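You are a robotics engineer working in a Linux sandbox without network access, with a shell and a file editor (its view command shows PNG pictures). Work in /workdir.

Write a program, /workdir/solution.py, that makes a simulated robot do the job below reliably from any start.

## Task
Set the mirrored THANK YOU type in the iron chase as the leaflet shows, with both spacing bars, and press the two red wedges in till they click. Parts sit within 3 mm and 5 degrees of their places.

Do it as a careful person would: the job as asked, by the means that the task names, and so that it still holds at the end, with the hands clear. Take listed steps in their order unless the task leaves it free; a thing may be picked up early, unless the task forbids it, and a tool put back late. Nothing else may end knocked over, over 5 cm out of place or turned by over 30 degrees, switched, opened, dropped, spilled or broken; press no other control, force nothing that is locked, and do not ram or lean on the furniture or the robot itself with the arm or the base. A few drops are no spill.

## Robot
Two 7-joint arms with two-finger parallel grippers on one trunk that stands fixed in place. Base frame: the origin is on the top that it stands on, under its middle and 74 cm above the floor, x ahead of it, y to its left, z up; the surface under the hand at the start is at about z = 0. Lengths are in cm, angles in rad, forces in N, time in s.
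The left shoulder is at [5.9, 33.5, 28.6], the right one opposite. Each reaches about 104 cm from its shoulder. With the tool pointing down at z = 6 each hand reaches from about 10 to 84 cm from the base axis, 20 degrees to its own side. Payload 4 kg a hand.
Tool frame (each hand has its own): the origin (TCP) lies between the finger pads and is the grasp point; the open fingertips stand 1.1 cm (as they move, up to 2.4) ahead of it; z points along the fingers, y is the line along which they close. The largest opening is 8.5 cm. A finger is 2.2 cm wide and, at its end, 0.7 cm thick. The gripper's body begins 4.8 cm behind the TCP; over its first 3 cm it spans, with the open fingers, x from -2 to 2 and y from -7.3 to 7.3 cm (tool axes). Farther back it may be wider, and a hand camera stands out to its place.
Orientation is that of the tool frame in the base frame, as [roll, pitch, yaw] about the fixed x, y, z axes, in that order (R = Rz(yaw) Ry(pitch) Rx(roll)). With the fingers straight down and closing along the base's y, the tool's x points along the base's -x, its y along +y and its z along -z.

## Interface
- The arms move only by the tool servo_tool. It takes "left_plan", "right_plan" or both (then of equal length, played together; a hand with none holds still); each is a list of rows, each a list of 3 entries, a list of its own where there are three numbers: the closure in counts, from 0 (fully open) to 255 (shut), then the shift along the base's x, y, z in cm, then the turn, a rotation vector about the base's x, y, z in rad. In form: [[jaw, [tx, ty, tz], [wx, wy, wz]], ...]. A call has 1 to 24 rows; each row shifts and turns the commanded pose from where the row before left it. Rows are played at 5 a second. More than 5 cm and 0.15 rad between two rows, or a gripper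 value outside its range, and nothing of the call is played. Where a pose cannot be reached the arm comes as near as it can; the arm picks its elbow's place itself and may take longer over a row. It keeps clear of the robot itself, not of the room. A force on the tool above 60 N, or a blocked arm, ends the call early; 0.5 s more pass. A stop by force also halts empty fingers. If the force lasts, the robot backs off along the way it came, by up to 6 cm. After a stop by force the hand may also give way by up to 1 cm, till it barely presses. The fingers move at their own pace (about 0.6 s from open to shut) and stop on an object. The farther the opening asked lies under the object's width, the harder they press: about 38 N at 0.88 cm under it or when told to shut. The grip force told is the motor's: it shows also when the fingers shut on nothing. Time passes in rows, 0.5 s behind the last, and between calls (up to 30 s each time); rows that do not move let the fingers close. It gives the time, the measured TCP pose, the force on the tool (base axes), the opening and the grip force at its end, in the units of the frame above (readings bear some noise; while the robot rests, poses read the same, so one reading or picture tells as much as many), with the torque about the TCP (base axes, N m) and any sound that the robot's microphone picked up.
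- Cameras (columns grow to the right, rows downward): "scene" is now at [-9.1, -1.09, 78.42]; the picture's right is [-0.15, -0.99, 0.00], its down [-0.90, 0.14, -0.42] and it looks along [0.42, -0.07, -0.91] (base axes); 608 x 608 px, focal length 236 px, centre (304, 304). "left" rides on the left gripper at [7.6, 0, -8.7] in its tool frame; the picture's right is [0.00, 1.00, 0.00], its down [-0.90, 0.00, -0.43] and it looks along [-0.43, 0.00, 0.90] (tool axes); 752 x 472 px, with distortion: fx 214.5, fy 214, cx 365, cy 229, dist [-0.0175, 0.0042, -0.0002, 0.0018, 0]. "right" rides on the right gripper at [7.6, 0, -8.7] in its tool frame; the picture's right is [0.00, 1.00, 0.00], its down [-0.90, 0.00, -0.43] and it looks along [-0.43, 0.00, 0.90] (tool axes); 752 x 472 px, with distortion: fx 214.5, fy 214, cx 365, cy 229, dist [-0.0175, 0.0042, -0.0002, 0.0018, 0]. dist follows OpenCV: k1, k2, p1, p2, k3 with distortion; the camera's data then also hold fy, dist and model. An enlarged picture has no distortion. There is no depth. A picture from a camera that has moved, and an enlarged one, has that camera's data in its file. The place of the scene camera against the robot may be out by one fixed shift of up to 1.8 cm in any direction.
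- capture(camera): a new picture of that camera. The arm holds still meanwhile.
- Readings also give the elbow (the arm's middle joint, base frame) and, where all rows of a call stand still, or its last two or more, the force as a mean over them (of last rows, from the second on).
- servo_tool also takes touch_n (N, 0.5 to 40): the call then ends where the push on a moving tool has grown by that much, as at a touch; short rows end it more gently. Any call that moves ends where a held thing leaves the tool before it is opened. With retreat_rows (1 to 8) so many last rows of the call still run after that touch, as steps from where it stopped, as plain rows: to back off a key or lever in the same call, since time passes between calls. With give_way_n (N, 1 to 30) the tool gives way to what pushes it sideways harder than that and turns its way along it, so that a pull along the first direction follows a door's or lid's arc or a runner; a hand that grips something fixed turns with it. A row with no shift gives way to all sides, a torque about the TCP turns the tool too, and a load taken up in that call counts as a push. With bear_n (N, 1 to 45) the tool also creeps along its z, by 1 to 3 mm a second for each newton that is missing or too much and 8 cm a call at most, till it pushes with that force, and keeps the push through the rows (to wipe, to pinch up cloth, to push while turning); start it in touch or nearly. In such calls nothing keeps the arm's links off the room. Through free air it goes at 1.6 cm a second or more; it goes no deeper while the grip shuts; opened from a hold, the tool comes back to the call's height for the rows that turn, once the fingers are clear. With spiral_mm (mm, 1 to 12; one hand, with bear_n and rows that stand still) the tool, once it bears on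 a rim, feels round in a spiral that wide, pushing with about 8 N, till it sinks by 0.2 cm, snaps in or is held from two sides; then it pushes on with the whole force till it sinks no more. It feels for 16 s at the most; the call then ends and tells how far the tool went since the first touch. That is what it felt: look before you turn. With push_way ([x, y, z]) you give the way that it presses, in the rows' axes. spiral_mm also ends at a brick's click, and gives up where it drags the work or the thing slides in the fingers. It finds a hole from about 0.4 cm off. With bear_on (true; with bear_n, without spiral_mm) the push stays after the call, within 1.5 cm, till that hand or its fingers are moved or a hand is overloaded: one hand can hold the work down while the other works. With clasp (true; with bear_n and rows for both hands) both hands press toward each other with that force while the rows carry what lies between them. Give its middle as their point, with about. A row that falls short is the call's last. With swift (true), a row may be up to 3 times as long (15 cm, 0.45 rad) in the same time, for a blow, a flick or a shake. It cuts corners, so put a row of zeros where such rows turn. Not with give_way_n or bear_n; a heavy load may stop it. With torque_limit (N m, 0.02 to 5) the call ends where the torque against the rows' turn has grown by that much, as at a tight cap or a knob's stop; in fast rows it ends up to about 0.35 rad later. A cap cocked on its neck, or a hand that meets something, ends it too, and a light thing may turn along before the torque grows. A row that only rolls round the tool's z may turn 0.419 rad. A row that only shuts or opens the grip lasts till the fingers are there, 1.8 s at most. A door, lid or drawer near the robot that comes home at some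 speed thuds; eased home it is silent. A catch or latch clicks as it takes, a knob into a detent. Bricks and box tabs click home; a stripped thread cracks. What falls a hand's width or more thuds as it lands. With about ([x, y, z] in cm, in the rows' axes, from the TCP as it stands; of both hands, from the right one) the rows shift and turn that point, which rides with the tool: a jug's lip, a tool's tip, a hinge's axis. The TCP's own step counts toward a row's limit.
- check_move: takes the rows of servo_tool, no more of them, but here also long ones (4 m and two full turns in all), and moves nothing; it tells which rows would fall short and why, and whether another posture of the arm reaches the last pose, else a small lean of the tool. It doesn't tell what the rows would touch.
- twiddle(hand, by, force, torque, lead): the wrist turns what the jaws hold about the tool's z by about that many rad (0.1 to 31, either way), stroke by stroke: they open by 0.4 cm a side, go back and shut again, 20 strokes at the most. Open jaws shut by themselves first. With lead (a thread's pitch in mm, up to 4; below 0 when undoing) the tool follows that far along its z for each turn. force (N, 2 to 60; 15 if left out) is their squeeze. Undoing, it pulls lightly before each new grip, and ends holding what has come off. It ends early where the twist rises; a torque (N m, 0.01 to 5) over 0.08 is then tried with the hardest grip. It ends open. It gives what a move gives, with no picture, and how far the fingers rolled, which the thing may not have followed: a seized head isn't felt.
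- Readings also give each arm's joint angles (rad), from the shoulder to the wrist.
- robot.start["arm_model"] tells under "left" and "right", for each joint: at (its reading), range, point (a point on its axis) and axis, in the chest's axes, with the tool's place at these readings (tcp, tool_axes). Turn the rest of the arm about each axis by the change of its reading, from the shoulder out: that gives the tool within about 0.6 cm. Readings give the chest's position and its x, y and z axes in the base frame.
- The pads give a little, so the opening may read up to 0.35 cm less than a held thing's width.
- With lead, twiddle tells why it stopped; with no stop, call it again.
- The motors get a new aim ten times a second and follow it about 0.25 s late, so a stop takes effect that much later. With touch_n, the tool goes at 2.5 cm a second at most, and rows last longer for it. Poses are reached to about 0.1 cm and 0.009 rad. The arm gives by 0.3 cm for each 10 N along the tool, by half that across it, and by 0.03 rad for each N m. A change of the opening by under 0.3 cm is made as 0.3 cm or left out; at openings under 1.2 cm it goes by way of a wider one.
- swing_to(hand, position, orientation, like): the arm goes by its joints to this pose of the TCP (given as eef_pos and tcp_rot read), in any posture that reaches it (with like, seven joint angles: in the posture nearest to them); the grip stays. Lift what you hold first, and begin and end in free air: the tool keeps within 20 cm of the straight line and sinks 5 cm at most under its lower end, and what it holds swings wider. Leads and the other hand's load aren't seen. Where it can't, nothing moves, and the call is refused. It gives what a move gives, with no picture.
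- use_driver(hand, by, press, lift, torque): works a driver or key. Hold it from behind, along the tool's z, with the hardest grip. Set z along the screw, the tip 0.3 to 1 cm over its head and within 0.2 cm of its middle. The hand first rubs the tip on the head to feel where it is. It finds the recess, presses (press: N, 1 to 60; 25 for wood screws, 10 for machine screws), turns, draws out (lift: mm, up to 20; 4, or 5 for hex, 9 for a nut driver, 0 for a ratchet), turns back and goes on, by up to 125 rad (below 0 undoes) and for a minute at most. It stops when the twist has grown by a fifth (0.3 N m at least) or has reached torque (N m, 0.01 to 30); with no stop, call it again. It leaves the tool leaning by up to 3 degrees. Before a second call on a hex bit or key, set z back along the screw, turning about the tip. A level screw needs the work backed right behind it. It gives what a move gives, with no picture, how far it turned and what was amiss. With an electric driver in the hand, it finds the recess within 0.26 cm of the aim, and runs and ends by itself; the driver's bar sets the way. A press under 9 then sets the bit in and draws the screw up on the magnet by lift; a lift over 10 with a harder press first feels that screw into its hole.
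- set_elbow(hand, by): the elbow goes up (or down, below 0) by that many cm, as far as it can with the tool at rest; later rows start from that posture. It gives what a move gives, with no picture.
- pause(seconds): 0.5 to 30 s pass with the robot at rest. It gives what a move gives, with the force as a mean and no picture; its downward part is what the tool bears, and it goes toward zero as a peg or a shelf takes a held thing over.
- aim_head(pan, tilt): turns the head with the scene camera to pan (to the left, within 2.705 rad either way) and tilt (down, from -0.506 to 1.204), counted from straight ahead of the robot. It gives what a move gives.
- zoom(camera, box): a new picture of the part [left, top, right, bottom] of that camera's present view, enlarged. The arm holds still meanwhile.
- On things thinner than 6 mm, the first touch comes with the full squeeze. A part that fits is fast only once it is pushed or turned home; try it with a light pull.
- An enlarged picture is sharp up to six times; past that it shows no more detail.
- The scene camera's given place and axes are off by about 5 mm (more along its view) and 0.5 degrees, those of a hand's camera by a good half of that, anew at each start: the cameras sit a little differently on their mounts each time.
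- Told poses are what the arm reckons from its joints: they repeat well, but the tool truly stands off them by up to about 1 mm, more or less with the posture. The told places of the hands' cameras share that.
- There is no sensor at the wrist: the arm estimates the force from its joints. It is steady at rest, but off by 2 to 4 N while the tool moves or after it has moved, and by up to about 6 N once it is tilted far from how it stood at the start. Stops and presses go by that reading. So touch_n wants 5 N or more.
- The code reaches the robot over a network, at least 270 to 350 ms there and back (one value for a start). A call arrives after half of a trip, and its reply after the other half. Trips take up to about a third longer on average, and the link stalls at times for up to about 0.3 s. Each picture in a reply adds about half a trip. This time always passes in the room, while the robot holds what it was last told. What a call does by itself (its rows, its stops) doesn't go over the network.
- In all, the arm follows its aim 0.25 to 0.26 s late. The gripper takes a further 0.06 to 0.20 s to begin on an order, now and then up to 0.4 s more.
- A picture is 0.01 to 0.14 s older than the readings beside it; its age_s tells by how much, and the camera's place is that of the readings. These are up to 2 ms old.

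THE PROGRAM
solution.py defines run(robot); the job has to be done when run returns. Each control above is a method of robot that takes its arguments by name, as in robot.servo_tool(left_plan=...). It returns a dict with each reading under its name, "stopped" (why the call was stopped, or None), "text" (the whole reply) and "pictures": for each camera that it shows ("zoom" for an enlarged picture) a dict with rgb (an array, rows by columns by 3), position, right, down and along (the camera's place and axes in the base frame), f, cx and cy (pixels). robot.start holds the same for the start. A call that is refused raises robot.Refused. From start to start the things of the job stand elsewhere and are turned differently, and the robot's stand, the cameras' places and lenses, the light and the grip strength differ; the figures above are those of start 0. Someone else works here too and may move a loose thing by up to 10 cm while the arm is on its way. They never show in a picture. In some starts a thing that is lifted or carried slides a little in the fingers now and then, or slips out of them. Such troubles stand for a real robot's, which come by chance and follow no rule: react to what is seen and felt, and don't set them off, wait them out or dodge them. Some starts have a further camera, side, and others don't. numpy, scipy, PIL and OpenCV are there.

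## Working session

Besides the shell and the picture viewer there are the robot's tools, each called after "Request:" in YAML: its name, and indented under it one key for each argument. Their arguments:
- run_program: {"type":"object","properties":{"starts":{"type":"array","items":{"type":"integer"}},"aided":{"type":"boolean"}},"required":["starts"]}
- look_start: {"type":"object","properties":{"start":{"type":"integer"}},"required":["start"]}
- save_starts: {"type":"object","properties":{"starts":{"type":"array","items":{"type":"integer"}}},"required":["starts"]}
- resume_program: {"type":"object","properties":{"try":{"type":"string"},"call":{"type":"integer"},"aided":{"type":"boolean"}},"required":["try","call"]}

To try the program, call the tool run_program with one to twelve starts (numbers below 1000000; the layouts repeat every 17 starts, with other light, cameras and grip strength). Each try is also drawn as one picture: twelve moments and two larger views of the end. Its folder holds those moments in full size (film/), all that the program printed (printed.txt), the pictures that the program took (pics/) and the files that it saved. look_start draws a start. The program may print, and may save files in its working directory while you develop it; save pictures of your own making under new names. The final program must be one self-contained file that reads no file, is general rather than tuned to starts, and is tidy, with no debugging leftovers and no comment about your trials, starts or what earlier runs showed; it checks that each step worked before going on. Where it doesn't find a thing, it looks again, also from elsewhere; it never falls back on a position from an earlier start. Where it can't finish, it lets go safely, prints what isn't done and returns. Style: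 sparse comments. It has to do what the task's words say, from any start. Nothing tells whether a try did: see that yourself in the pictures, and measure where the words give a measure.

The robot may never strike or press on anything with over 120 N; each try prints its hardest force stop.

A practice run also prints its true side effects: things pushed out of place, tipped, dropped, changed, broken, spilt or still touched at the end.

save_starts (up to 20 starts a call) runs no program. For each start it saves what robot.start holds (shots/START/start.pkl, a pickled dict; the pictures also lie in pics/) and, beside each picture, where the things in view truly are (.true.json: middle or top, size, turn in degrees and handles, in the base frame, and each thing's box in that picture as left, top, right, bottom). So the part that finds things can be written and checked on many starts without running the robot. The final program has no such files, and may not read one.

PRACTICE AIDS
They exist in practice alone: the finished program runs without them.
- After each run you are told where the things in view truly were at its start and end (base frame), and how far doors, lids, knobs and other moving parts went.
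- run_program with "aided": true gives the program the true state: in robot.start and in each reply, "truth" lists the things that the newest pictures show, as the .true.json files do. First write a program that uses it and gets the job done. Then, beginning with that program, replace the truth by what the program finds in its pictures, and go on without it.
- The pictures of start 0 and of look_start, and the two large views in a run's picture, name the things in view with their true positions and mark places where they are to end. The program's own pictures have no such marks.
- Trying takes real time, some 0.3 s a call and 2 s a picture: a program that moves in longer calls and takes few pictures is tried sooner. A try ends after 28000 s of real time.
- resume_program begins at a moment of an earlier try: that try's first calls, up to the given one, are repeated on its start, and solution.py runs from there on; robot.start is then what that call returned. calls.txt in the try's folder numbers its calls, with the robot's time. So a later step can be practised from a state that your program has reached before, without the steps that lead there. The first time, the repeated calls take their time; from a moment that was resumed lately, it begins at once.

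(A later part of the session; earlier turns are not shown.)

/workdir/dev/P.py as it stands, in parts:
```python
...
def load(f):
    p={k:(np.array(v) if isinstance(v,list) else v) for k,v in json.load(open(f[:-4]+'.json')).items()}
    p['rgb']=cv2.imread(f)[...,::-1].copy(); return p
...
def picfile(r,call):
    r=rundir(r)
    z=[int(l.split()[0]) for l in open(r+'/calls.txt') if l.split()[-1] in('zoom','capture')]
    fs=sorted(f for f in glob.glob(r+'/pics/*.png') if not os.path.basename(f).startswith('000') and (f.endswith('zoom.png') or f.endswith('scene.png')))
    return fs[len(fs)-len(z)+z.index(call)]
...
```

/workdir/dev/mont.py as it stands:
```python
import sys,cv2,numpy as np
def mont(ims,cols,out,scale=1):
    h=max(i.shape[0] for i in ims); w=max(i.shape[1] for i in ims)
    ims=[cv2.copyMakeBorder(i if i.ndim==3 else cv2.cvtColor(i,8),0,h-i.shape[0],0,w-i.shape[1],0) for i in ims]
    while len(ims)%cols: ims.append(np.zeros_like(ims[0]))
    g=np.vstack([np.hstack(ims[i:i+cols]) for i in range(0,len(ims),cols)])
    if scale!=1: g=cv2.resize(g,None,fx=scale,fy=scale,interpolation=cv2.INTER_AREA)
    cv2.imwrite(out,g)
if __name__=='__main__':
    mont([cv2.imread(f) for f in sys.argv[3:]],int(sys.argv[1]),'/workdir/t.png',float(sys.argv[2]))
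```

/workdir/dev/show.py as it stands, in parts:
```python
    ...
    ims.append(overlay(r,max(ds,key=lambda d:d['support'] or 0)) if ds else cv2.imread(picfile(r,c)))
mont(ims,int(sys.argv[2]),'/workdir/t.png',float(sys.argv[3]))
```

Request:
run_program:
  starts: [1,3,8,12,13,15]
  aided: true

```text
start 1: the program ran to its end; ended at 492 s after 313 calls; force stops 0; side effects: none; picture: runs/019_start1/film.png
truly, at the start (base frame, cm): iron chase middle [31.5, -2.8, 0.9], turned -92.0 degrees; letter t block middle [15.2, -24.8, 1.2], turned -26.0 degrees; letter h block middle [14.0, 7.9, 1.2], turned -7.0 degrees; letter a block middle [41.5, -16.8, 1.2], turned -57.0 degrees; letter n block middle [31.9, 9.3, 1.2], turned 88.0 degrees; letter k block middle [39.7, 24.8, 1.2], turned -18.0 degrees; star block middle [30.4, 26.7, 1.2], turned -89.0 degrees; letter y block middle [39.0, -23.8, 1.2], turned 179.0 degrees; letter o block middle [40.6, 15.7, 1.2], turned 81.0 degrees; letter u block middle [28.2, -16.2, 1.2], turned -85.0 degrees; heart block middle [13.5, -5.4, 1.2], turned 18.0 degrees; spacing bar middle [29.5, 17.0, 0.7], turned -149.0 degrees; spacing bar middle [47.5, -4.6, 0.7], turned 57.0 degrees; red wedge middle [32.3, -28.6, 1.1], turned -26.0 degrees; red wedge middle [46.5, -25.4, 1.1], turned 19.0 degrees; stamp handle middle [48.0, -39.0, 3.8], turned 90.0 degrees
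truly, at the end (base frame, cm): iron chase middle [31.5, -2.8, 0.9], turned -92.0 degrees; letter t block middle [15.2, -24.8, 1.2], turned -26.0 degrees; letter h block middle [22.6, 7.4, 1.3], turned 65.0 degrees; letter a block middle [39.9, -13.6, 1.4], turned 104.0 degrees; letter n block middle [32.4, 9.6, 1.2], turned 88.0 degrees; letter k block middle [39.7, 24.8, 1.2], turned -18.0 degrees; star block middle [31.6, 22.8, 1.2], turned -89.0 degrees; letter y block middle [39.0, -23.8, 1.2], turned 179.0 degrees; letter o block middle [37.0, 7.1, 1.2], turned 91.0 degrees; letter u block middle [34.6, -19.3, 1.2], turned -85.0 degrees; heart block middle [19.3, -6.1, 1.2], turned 19.0 degrees; spacing bar middle [29.5, 17.0, 0.7], turned -149.0 degrees; spacing bar middle [47.5, -4.6, 0.7], turned 57.0 degrees; red wedge middle [38.0, -8.4, 2.9], turned -26.0 degrees; red wedge middle [46.5, -25.4, 1.1], turned 19.0 degrees; stamp handle middle [42.0, -50.0, 3.8], turned 90.0 degrees

start 3: the program ran to its end; ended at 450 s after 290 calls; force stops 0; side effects: none; picture: runs/019_start3/film.png
truly, at the start (base frame, cm): iron chase middle [31.1, 56.4, 0.9], turned -90.0 degrees; letter t block middle [34.2, 28.3, 1.2], turned 113.0 degrees; letter h block middle [36.7, 43.7, 1.2], turned -14.0 degrees; letter a block middle [41.2, 33.9, 1.2], turned 166.0 degrees; letter n block middle [39.9, 74.3, 1.2], turned -46.0 degrees; letter k block middle [31.4, 81.3, 1.2], turned 159.0 degrees; star block middle [16.1, 71.9, 1.2], turned -9.0 degrees; letter y block middle [16.4, 54.4, 1.2], turned -102.0 degrees; letter o block middle [38.5, 84.0, 1.2], turned 48.0 degrees; letter u block middle [16.3, 64.0, 1.2], turned -54.0 degrees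; heart block middle [26.8, 75.0, 1.2], turned -74.0 degrees; spacing bar middle [52.7, 82.5, 0.7], turned -12.0 degrees; spacing bar middle [43.7, 50.0, 0.7], turned -93.0 degrees; red wedge middle [43.7, 63.8, 1.1], turned 77.0 degrees; red wedge middle [24.8, 37.5, 1.1], turned -163.0 degrees; stamp handle middle [42.0, 10.0, 3.8], turned 90.0 degrees
truly, at the end (base frame, cm): iron chase middle [31.1, 56.4, 0.9], turned -90.0 degrees; letter t block middle [34.2, 28.3, 1.2], turned 113.0 degrees; letter h block middle [36.7, 43.7, 1.2], turned -14.0 degrees; letter a block middle [39.9, 31.5, 1.2], turned 165.0 degrees; letter n block middle [40.3, 55.1, 2.2], turned -53.0 degrees; letter k block middle [31.4, 81.3, 1.2], turned 159.0 degrees; star block middle [21.7, 59.1, 1.5], turned 0.0 degrees; letter y block middle [16.4, 54.4, 1.2], turned -102.0 degrees; letter o block middle [32.5, 53.0, 2.0], turned 48.0 degrees; letter u block middle [28.0, 77.1, 1.2], turned -52.0 degrees; heart block middle [26.7, 71.7, 1.2], turned -63.0 degrees; spacing bar middle [52.7, 82.5, 0.7], turned -12.0 degrees; spacing bar middle [43.5, 48.6, 0.7], turned -91.0 degrees; red wedge middle [42.1, 62.8, 1.1], turned 76.0 degrees; red wedge middle [24.8, 37.5, 1.1], turned -163.0 degrees; label feeder middle [43.1, -60.5, 3.8], turned -90.0 degrees

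start 8: the program ran to its end; ended at 476 s after 294 calls; force stops 0; side effects: none; picture: runs/019_start8/film.png
truly, at the start (base frame, cm): iron chase middle [29.0, 38.6, 0.9], turned -95.0 degrees; letter t block middle [33.0, 19.7, 1.2], turned -118.0 degrees; letter h block middle [12.0, 41.6, 1.2], turned 141.0 degrees; letter a block middle [26.3, 25.8, 1.2], turned 88.0 degrees; letter n block middle [44.2, 51.6, 1.2], turned 52.0 degrees; letter k block middle [20.5, 55.7, 1.2], turned -13.0 degrees; star block middle [17.6, 72.3, 1.2], turned 167.0 degrees; letter y block middle [23.9, 13.8, 1.2], turned 14.0 degrees; letter o block middle [35.1, 54.8, 1.2], turned -128.0 degrees; letter u block middle [20.2, 19.6, 1.2], turned 130.0 degrees; heart block middle [31.7, 69.2, 1.2], turned 97.0 degrees; spacing bar middle [31.0, 79.9, 0.7], turned -118.0 degrees; spacing bar middle [41.9, 65.4, 0.7], turned 107.0 degrees; red wedge middle [40.4, 20.9, 1.1], turned -48.0 degrees; red wedge middle [43.6, 31.8, 1.1], turned -56.0 degrees; stamp handle middle [37.0, 0.5, 3.8], turned 90.0 degrees
truly, at the end (base frame, cm): iron chase middle [29.0, 38.6, 0.9], turned -95.0 degrees; letter t block middle [33.5, 21.7, 1.2], turned -121.0 degrees; letter h block middle [12.0, 41.6, 1.2], turned 141.0 degrees; letter a block middle [26.3, 25.8, 1.2], turned 88.0 degrees; letter n block middle [44.2, 51.6, 1.2], turned 52.0 degrees; letter k block middle [30.6, 49.5, 1.2], turned -129.0 degrees; star block middle [20.1, 49.2, 1.2], turned 168.0 degrees; letter y block middle [22.1, 14.4, 1.2], turned 7.0 degrees; letter o block middle [35.7, 49.7, 1.2], turned -130.0 degrees; letter u block middle [20.2, 19.6, 1.2], turned 130.0 degrees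; heart block middle [31.7, 69.2, 1.2], turned 97.0 degrees; spacing bar middle [31.0, 79.9, 0.7], turned -118.0 degrees; spacing bar middle [39.8, 43.3, 0.8], turned 87.0 degrees; red wedge middle [42.8, 29.1, 1.1], turned -27.0 degrees; red wedge middle [43.7, 32.0, 1.1], turned -54.0 degrees; label feeder middle [38.1, -75.5, 3.8], turned -90.0 degrees

start 12: the program ran to its end; ended at 496 s after 334 calls; force stops 0; side effects: none; picture: runs/019_start12/film.png
truly, at the start (base frame, cm): iron chase middle [34.0, -3.2, 0.9], turned -95.0 degrees; letter t block middle [20.4, 0.0, 1.2], turned -30.0 degrees; letter h block middle [18.7, 14.4, 1.2], turned -146.0 degrees; letter a block middle [16.4, -11.1, 1.2], turned -59.0 degrees; letter n block middle [10.5, 17.3, 1.2], turned 76.0 degrees; letter k block middle [20.1, 29.3, 1.2], turned 109.0 degrees; star block middle [32.5, -17.3, 1.2], turned -9.0 degrees; letter y block middle [47.3, -10.0, 1.2], turned -124.0 degrees; letter o block middle [31.7, 14.1, 1.2], turned -55.0 degrees; letter u block middle [26.3, -18.5, 1.2], turned 60.0 degrees; heart block middle [42.2, 16.1, 1.2], turned 153.0 degrees; spacing bar middle [25.8, 21.2, 0.7], turned -100.0 degrees; spacing bar middle [46.5, 27.7, 0.7], turned -55.0 degrees; red wedge middle [19.6, -29.6, 1.1], turned 9.0 degrees; red wedge middle [19.6, -19.2, 1.1], turned 11.0 degrees; leaflet middle [62.6, -3.5, 13.3], turned -91.0 degrees
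truly, at the end (base frame, cm): iron chase middle [36.8, 1.5, 0.9], turned -95.0 degrees; letter t block middle [26.7, 2.4, 1.2], turned -23.0 degrees; letter h block middle [18.7, 14.4, 1.2], turned -146.0 degrees; letter a block middle [20.1, -9.9, 1.2], turned -63.0 degrees; letter n block middle [10.5, 17.3, 1.2], turned 76.0 degrees; letter k block middle [20.1, 29.3, 1.2], turned 109.0 degrees; star block middle [35.6, -18.0, 1.2], turned -16.0 degrees; letter y block middle [47.3, -10.0, 1.2], turned -124.0 degrees; letter o block middle [27.7, 15.8, 1.2], turned -56.0 degrees; letter u block middle [28.4, -16.6, 1.2], turned 64.0 degrees; heart block middle [41.1, 11.7, 1.2], turned 151.0 degrees; spacing bar middle [25.8, 21.2, 0.7], turned -101.0 degrees; spacing bar middle [46.5, 27.7, 0.7], turned -55.0 degrees; red wedge middle [19.6, -29.6, 1.1], turned 9.0 degrees; red wedge middle [37.8, -11.0, 1.1], turned 8.0 degrees; stamp handle middle [42.0, -50.0, 3.8], turned 90.0 degrees

start 13: the program ran to its end; ended at 475 s after 292 calls; force stops 0; side effects: none; picture: runs/019_start13/film.png
truly, at the start (base frame, cm): iron chase middle [33.5, 3.2, 0.9], turned -97.0 degrees; letter t block middle [47.3, -11.4, 1.2], turned -156.0 degrees; letter h block middle [49.7, 10.1, 1.2], turned 133.0 degrees; letter a block middle [41.7, -11.8, 1.2], turned 24.0 degrees; letter n block middle [22.5, 16.9, 1.2], turned -22.0 degrees; letter k block middle [38.1, 21.0, 1.2], turned -15.0 degrees; star block middle [20.2, 8.6, 1.2], turned 161.0 degrees; letter y block middle [29.0, -11.6, 1.2], turned 47.0 degrees; letter o block middle [25.4, 28.1, 1.2], turned 34.0 degrees; letter u block middle [41.7, -21.9, 1.2], turned 9.0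 degrees; heart block middle [20.0, -11.3, 1.2], turned -144.0 degrees; spacing bar middle [34.1, 38.5, 0.7], turned -166.0 degrees; spacing bar middle [45.7, 20.5, 0.7], turned -96.0 degrees; red wedge middle [51.4, -19.5, 1.1], turned -23.0 degrees; red wedge middle [35.6, -16.4, 1.1], turned -133.0 degrees; stamp handle middle [48.0, -29.0, 3.8], turned 90.0 degrees
truly, at the end (base frame, cm): iron chase middle [33.5, 3.2, 0.9], turned -97.0 degrees; letter t block middle [29.6, 8.2, 2.6], turned -113.0 degrees; letter h block middle [49.7, 10.1, 1.2], turned 133.0 degrees; letter a block middle [36.3, -9.8, 1.2], turned -32.0 degrees; letter n block middle [22.5, 16.9, 1.2], turned -22.0 degrees; letter k block middle [36.5, 16.1, 1.2], turned -14.0 degrees; star block middle [24.3, 9.4, 1.2], turned -179.0 degrees; letter y block middle [29.0, -11.6, 1.2], turned 47.0 degrees; letter o block middle [25.4, 28.1, 1.2], turned 34.0 degrees; letter u block middle [41.7, -21.9, 1.2], turned 9.0 degrees; heart block middle [25.6, -12.8, 1.2], turned -147.0 degrees; spacing bar middle [25.9, 2.9, 2.5], turned -166.0 degrees; spacing bar middle [45.2, 10.6, 0.7], turned -93.0 degrees; red wedge middle [51.4, -19.5, 1.1], turned -23.0 degrees; red wedge middle [36.3, -18.5, 1.1], turned -129.0 degrees; leaflet middle [63.4, -54.5, 13.3], turned -90.0 degrees

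start 15: the program ran to its end; ended at 470 s after 298 calls; force stops 0; side effects: none; picture: runs/019_start15/film.png
truly, at the start (base frame, cm): iron chase middle [29.6, -1.5, 0.9], turned -97.0 degrees; letter t block middle [22.5, -27.4, 1.2], turned -101.0 degrees; letter h block middle [42.1, -9.1, 1.2], turned -172.0 degrees; letter a block middle [13.7, -14.0, 1.2], turned -150.0 degrees; letter n block middle [16.3, 11.3, 1.2], turned -72.0 degrees; letter k block middle [41.0, 21.9, 1.2], turned -105.0 degrees; star block middle [43.2, 6.2, 1.2], turned 47.0 degrees; letter y block middle [22.6, 13.9, 1.2], turned -87.0 degrees; letter o block middle [35.3, 30.3, 1.2], turned 79.0 degrees; letter u block middle [39.8, -16.7, 1.2], turned -176.0 degrees; heart block middle [16.7, -1.0, 1.2], turned 82.0 degrees; spacing bar middle [24.1, 28.1, 0.7], turned -153.0 degrees; spacing bar middle [38.1, 14.4, 0.7], turned -25.0 degrees; red wedge middle [20.4, -20.9, 1.1], turned -68.0 degrees; red wedge middle [26.7, -16.2, 1.1], turned 157.0 degrees; leaflet middle [57.6, -2.8, 13.3], turned -88.0 degrees
truly, at the end (base frame, cm): iron chase middle [29.6, -1.5, 0.9], turned -97.0 degrees; letter t block middle [36.2, -20.4, 1.2], turned -101.0 degrees; letter h block middle [29.0, -26.0, 1.2], turned -127.0 degrees; letter a block middle [19.0, -8.6, 1.5], turned -166.0 degrees; letter n block middle [16.3, 11.3, 1.2], turned -72.0 degrees; letter k block middle [35.3, 10.2, 1.2], turned -109.0 degrees; star block middle [43.2, 6.2, 1.2], turned 47.0 degrees; letter y block middle [23.8, 11.0, 1.2], turned -94.0 degrees; letter o block middle [37.0, 3.6, 3.0], turned 78.0 degrees; letter u block middle [39.8, -16.7, 1.2], turned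 -176.0 degrees; heart block middle [19.2, -16.8, 1.2], turned 81.0 degrees; spacing bar middle [24.1, 28.1, 0.7], turned -153.0 degrees; spacing bar middle [38.1, 14.4, 0.7], turned -25.0 degrees; red wedge middle [20.4, -20.9, 1.1], turned -68.0 degrees; red wedge middle [28.0, -11.9, 1.1], turned 156.0 degrees; leaflet middle [58.4, -59.5, 13.3], turned -90.0 degrees
```

```bash
cd /workdir/dev; cat > d1.py <<'E'
from P import *
ims=[]
for r in sorted(glob.glob('/workdir/runs/019_*')):
    for i,e in enumerate(pickle.load(open(r+'/drops.pkl','rb'))):
        if len(e['views'])<1: continue
        v=e['views'][0]; im=cv2.imread(picfile(r,v['call']))
        cv2.putText(im,f"{r[-2:]}/{i} {e['name']}",(5,40),0,1.3,(255,255,0),3); ims.append(im)
print(len(ims))
mont(ims[:28],5,'/workdir/t.png',.5); mont(ims[28:],5,'/workdir/t2.png',.5)
E
python3 d1.py
```

```text
45
```

View /workdir/t.png

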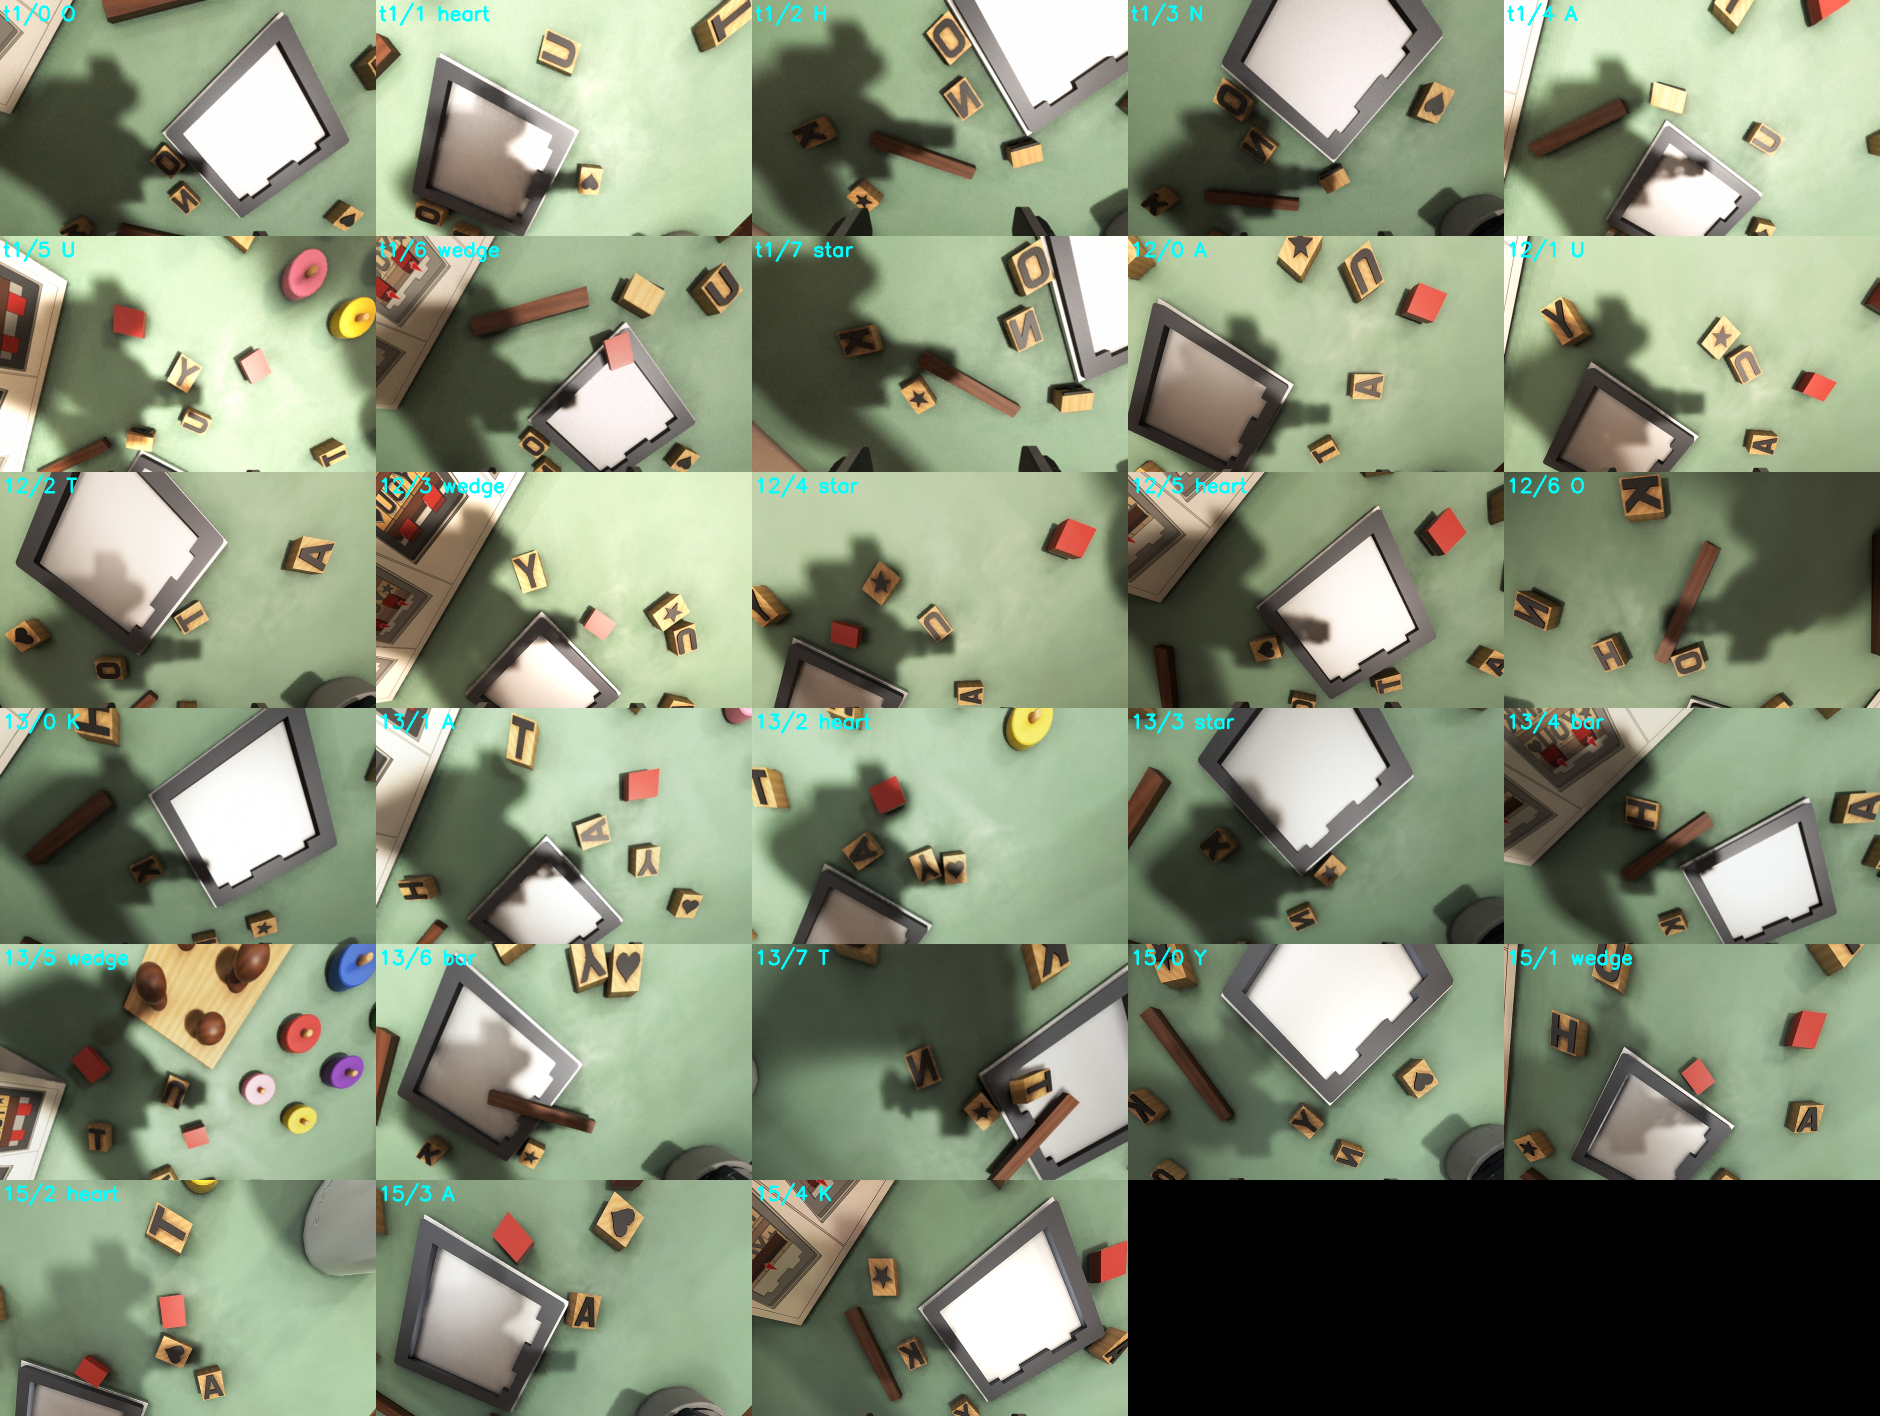

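View /workdir/t2.png

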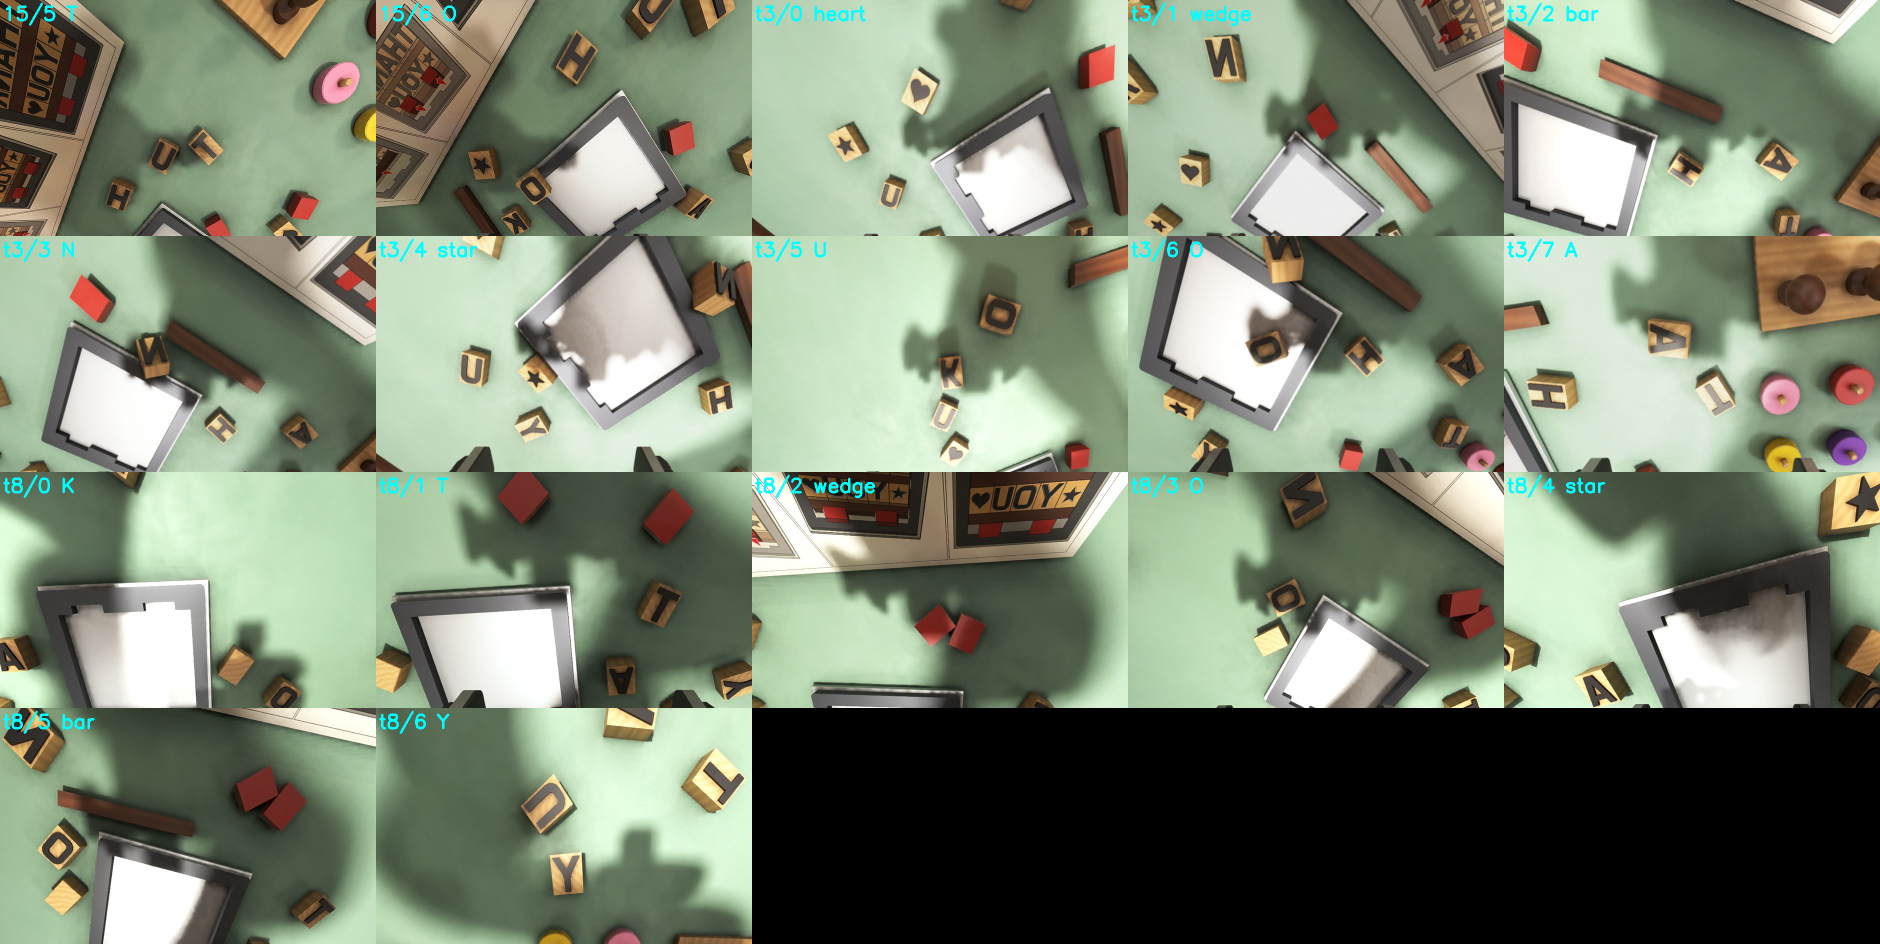

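```bash
cd /workdir; ls; ls src dev; wc -l src/*.py; cat dev/b.sh; cat src/a_base.py src/b_shapes.py
```

```text
dev
ov.py
ov0.png
ov1.png
pics
runs
shots
solution.py
src
src_bak1
src_bak2
start0
t.png
t2.png
dev:
P.py
b.sh
blocks.pkl
d1.py
dbg.py
drop.py
e1.py
e10.py
e2.py
e3.py
e4.py
e5.py
e6.py
e7.py
e8.py
e9.py
ed.py
g1.py
g10.py
g11.py
g12.py
g13.py
g14.py
g15.py
g16.py
g2.py
g3.py
g4.py
g5.py
g6.py
g7.py
g8.py
g9.py
lg.sh
mont.py
mounts.pkl
show.py
tr.sh
w1.py
xlib.py

src:
a_base.py
b_shapes.py
c_vision.py
d_table.py
e_arm.py
f_bench.py
g_job.py
   77 src/a_base.py
  141 src/b_shapes.py
  228 src/c_vision.py
  141 src/d_table.py
  312 src/e_arm.py
  269 src/f_bench.py
  440 src/g_job.py
 1608 total
#!/bin/bash
cd /workdir; cat src/*.py dev/dbg.py > solution.py; python3 -c "
import ast;ast.parse(open('/workdir/solution.py').read())"
"""Set the mirrored THANK YOU type in the iron chase and lock it with the two wedges.

Lengths are in cm and angles in rad. Poses are 4 x 4 matrices.
"""
import contextlib
import copy
import itertools
import math
import re

import cv2
import numpy as np
from numpy.lib.stride_tricks import sliding_window_view
from scipy.ndimage import gaussian_filter1d
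from scipy.optimize import least_squares
from scipy.spatial.transform import Rotation

UP = np.array([0.0, 0.0, 1.0])


# ---------------------------------------------------------------- geometry

def turn(vector):
    return cv2.Rodrigues(np.array(vector, float))[0]


def rotvec(matrix):
    return Rotation.from_matrix(matrix).as_rotvec()


def pose(place=(0, 0, 0), axes=None, yaw=0.0):
    result = np.eye(4)
    result[:3, :3] = turn(UP * yaw) if axes is None else axes
    result[:3, 3] = place
    return result


def offset(six):
    return pose(six[:3], turn(six[3:6]))


def shifted(frame, by):
    return pose(frame[:3, 3] + by, frame[:3, :3])


def inverse(frame):
    return pose(-frame[:3, :3].T @ frame[:3, 3], frame[:3, :3].T)


def carry(frame, points):
    return np.asarray(points, float) @ frame[:3, :3].T + frame[:3, 3]


def heading(frame):
    return math.atan2(frame[1, 0], frame[0, 0])


def wrap(angle):
    return (angle + math.pi) % math.tau - math.pi


def gap(first, second):
    return float(np.linalg.norm(first[:2, 3] - second[:2, 3]))


def rectangle(width, depth):
    return np.array([[-1, -1], [1, -1], [1, 1], [-1, 1]]) * [width / 2, depth / 2]


def box(xs, ys, zs):
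    return np.array(list(itertools.product(xs, ys, zs)), float)


def lifted(points, z):
    points = np.asarray(points, float)
    return np.concatenate([points, np.full(points.shape[:-1] + (1,), z)], -1)


# ---------------------------------------------------------------- the things

# Each kind of edge has a tone (a mix of log colours) that rises toward its inside.
WARM, GLYPH, IRON, CREASE = range(4)
TONES = np.float32([[1, -0.5, -0.5], [-1.4, 0.5, 0.5], [0, -1, 0], [0.34, 0.33, 0.33]])
EDGE_FLOOR = np.float32([0.015, 0.025, 0.03, 0.02])
EDGE_WEIGHT = np.float32([1.0, 1.0, 1.0, 0.4])
MOUNT_SLACK = np.array([0.1, 0.1, 0.1, 0.002, 0.002, 0.002])
ON_TABLE = np.array([1, 1, 1e-3, 1e-4, 1e-4, 0.2])
ROUGH = np.array([1, 1, 0.5, 0.015, 0.015, 0.2])

FLOOR, RIM = 0.8, 1.8
INNER_X, HEAD_Y, TONGUE_Y, NOTCH_Y = 6.53, 6.29, -5.48, -6.28
NOTCH_X = (1.97, 5.03)
BLOCK_DEPTH, SHOULDER, TYPE_HIGH = 3.4, 2.0, 2.25


class Prism:
    """Upright walls over closed outlines that have their material on the left; a taper thins the foot in x and y."""

    def __init__(self, outlines, low, high, kind, spacing, walls=True, trim=0.06, taper=None):
        self.outlines = [np.array(o, float) for o in outlines]
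        self.low, self.high, self.kind, self.walls, self.taper = low, high, kind, walls, taper
        points, ways = [], []
        for outline in self.outlines:
            for a, b in zip(outline, np.roll(outline, -1, 0)):
                length = np.linalg.norm(b - a)
                count = max(1, round((length - 2 * trim) / spacing))
                along = trim + (np.arange(count) + 0.5) / count * (length - 2 * trim)
                points += [a + (b - a) * s / length for s in along]
                ways += [(b - a) / length] * count
        self.points, self.ways = np.array(points), np.array(ways)
        self.cover = np.zeros((360, 360), np.uint8)
        cv2.fillPoly(self.cover, [np.int32(o * 20 + 180.5) for o in self.outlines], 1)
        self.cover = cv2.erode(self.cover, np.ones((3, 3), np.uint8))

    def hides(self, points, eye):
        share = (self.high - points[:, 2:]) / (eye[2] - points[:, 2:])
        index = np.clip((points[:, :2] + share * (eye - points)[:, :2]) * 20 + 180.5, 0, 359).astype(int)
        return (share[:, 0] > 1e-6) & (self.cover[index[:, 1], index[:, 0]] > 0)

    def edges(self, eye):
        sight = eye[:2] - self.points
        facing = (sight[:, 0] * self.ways[:, 1] - sight[:, 1] * self.ways[:, 0]) / (eye[2] - self.high)
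        points = lifted(self.points, self.high)
        points[facing > 0, 2] = self.low
        if self.taper:
            foot = facing > np.abs(self.ways[:, ::-1]) @ self.taper / self.low
            points[foot] = lifted(self.points[foot] * (1 - self.taper / self.points.max(0)), 0)
        ways, kinds = lifted(self.ways, 0), np.full(len(points), self.kind)
        crease = (facing * (self.high - self.low) > 0.25) & self.walls
        return (np.r_[points, lifted(self.points[crease], self.high)], np.r_[ways, ways[crease]],
                np.r_[kinds, np.full(crease.sum(), CREASE)])


class Shape:
    def __init__(self, name, size, prisms, symmetry=1, least_seen=0.6):
        self.name, self.size, self.prisms = name, np.array(size), prisms
        self.symmetry, self.least_seen = symmetry, least_seen
        self.height, self.neighbours = size[2], []
        self.radius = math.hypot(size[0], size[1]) / 2
        self.corners = box((-size[0] / 2, size[0] / 2), (-size[1] / 2, size[1] / 2), (0, size[2]))

    def edges(self, eye):
        points, ways, kinds = (np.concatenate(part) for part in zip(*(p.edges(eye) for p in self.prisms)))
        keep = ~np.any([p.hides(points, eye) for p in self.prisms], 0)
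        for other, into in self.neighbours:
            keep &= ~other.covers(carry(into, points), carry(into, eye))
        return points[keep], ways[keep], kinds[keep]

    def covers(self, points, eye):
        """Which points lie against this shape or behind it."""
        if self.prisms[0].kind == IRON:
            return self.prisms[0].hides(points, eye)
        body = self.size * [0.5, 0.5, 0] + [0.12, 0.12, self.prisms[0].high + 0.05]
        limits = (np.array([body * [-1, -1, 0] - UP, body])[:, None] - points) / (eye - points + 1e-9)
        behind = np.maximum(limits.min(0).max(1), 0) < limits.max(0).min(1)
        return behind | self.prisms[-1].hides(points, eye)

    def among(self, frame, others):
        """This shape at a pose where other (shape, pose) pairs hide some of its edges."""
        nested = copy.copy(self)
        nested.neighbours = [(other, inverse(place) @ frame) for other, place in others]
        return nested

    def hull(self, margin=0.0):
        return self.corners + margin * np.sign(self.corners) * [1, 1, 0]


def chase_shape():
    near, far = NOTCH_X
    side = [(INNER_X, HEAD_Y), (INNER_X, TONGUE_Y), (far, TONGUE_Y), (far, NOTCH_Y), (near, NOTCH_Y), (near, TONGUE_Y)]
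    opening = side + [(-x, y) for x, y in side[::-1]]
    iron = Prism([rectangle(16.0, 15.4), opening], FLOOR, RIM, IRON, 0.25, trim=0.15)
    return Shape("chase", (16.8, 16.2, RIM), [iron], least_seen=0.25)


def mirrored(half):
    return half + [(-x, y) for x, y in half[::-1] if x]


def spun(half):
    return half + [(-x, -y) for x, y in half]


def bowl(x, y, radius):
    return [(x - radius * (1 - math.sin(a)), y + radius * (1 - math.cos(a))) for a in np.linspace(0, math.pi / 2, 5)]


def ring(x, y, radius):
    lower = bowl(x, -y, radius)
    return mirrored(lower + [(u, -v) for u, v in lower[::-1]])


def block_shape(name, width, *outlines, symmetry=1):
    body = Prism([rectangle(width, BLOCK_DEPTH)], 0, SHOULDER, WARM, 0.16)
    face = Prism(outlines, SHOULDER, TYPE_HIGH, GLYPH, 0.14, walls=False)
    return Shape(name, (width, BLOCK_DEPTH, TYPE_HIGH), [body, face], symmetry)


CHASE = chase_shape()
BLOCKS = {shape.name: shape for shape in (
    block_shape("T", 2.36, mirrored([(0.3, -1.5), (0.3, 0.9), (1.01, 0.9), (1.01, 1.5)])),
    block_shape("H", 2.61, mirrored([(0.53, -0.3), (0.53, -1.5), (1.13, -1.5), (1.13, 1.5), (0.53, 1.5), (0.53, 0.3)]),
                symmetry=2),
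    block_shape("A", 2.81, mirrored([(0.48, -0.96), (0.63, -1.5), (1.24, -1.5), (0.41, 1.5)]),
                [(0, 0.73), (0.33, -0.45), (-0.33, -0.45)]),
    block_shape("N", 2.69, spun([(0.57, 0.38), (0.57, -1.5), (1.17, -1.5), (1.17, 1.5), (0.55, 1.5)]), symmetry=2),
    block_shape("K", 2.46, [(1.07, -1.5), (1.07, 1.5), (0.47, 1.5), (0.47, 0.27), (-0.44, 1.5), (-1.1, 1.5),
                            (-0.3, 0.28), (-1.1, -1.5), (-0.47, -1.5), (0.11, -0.3), (0.47, -0.79), (0.47, -1.5)]),
    block_shape("star", 2.5, [(r * math.sin(a), r * math.cos(a) - 0.1) for r, a in
                              zip(itertools.cycle((1.13, 0.48)), -np.arange(10) * math.pi / 5)]),
    block_shape("Y", 2.76, mirrored([(0.3, -1.5), (0.3, -0.2), (1.25, 1.5), (0.59, 1.5), (0, 0.5)])),
    block_shape("O", 2.63, ring(1.15, 1.5, 0.84), ring(0.55, 0.9, 0.24)[::-1], symmetry=2),
    block_shape("U", 2.44, mirrored(bowl(1.05, -1.5, 0.84) + [(1.05, 1.5), (0.45, 1.5)] + bowl(0.45, -0.9, 0.24)[::-1])),
    block_shape("heart", 2.6, mirrored([(0, -1.12), (0.2, -0.81), (0.94, 0), (1.08, 0.42), (0.94, 0.85),
                                         (0.57, 1.05), (0.22, 0.95), (0, 0.69)])),
)}
BAR = Shape("bar", (12.93, 1.6, 1.3), [Prism([rectangle(12.93, 1.6)], 0, 1.3, WARM, 0.2)], 2)
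WEDGE = Shape("wedge", (3.0, 2.4, 2.2), [Prism([rectangle(3.0, 2.4)], 0.9, 2.2, WARM, 0.12, taper=(0.1, 0.2))], 2)
```

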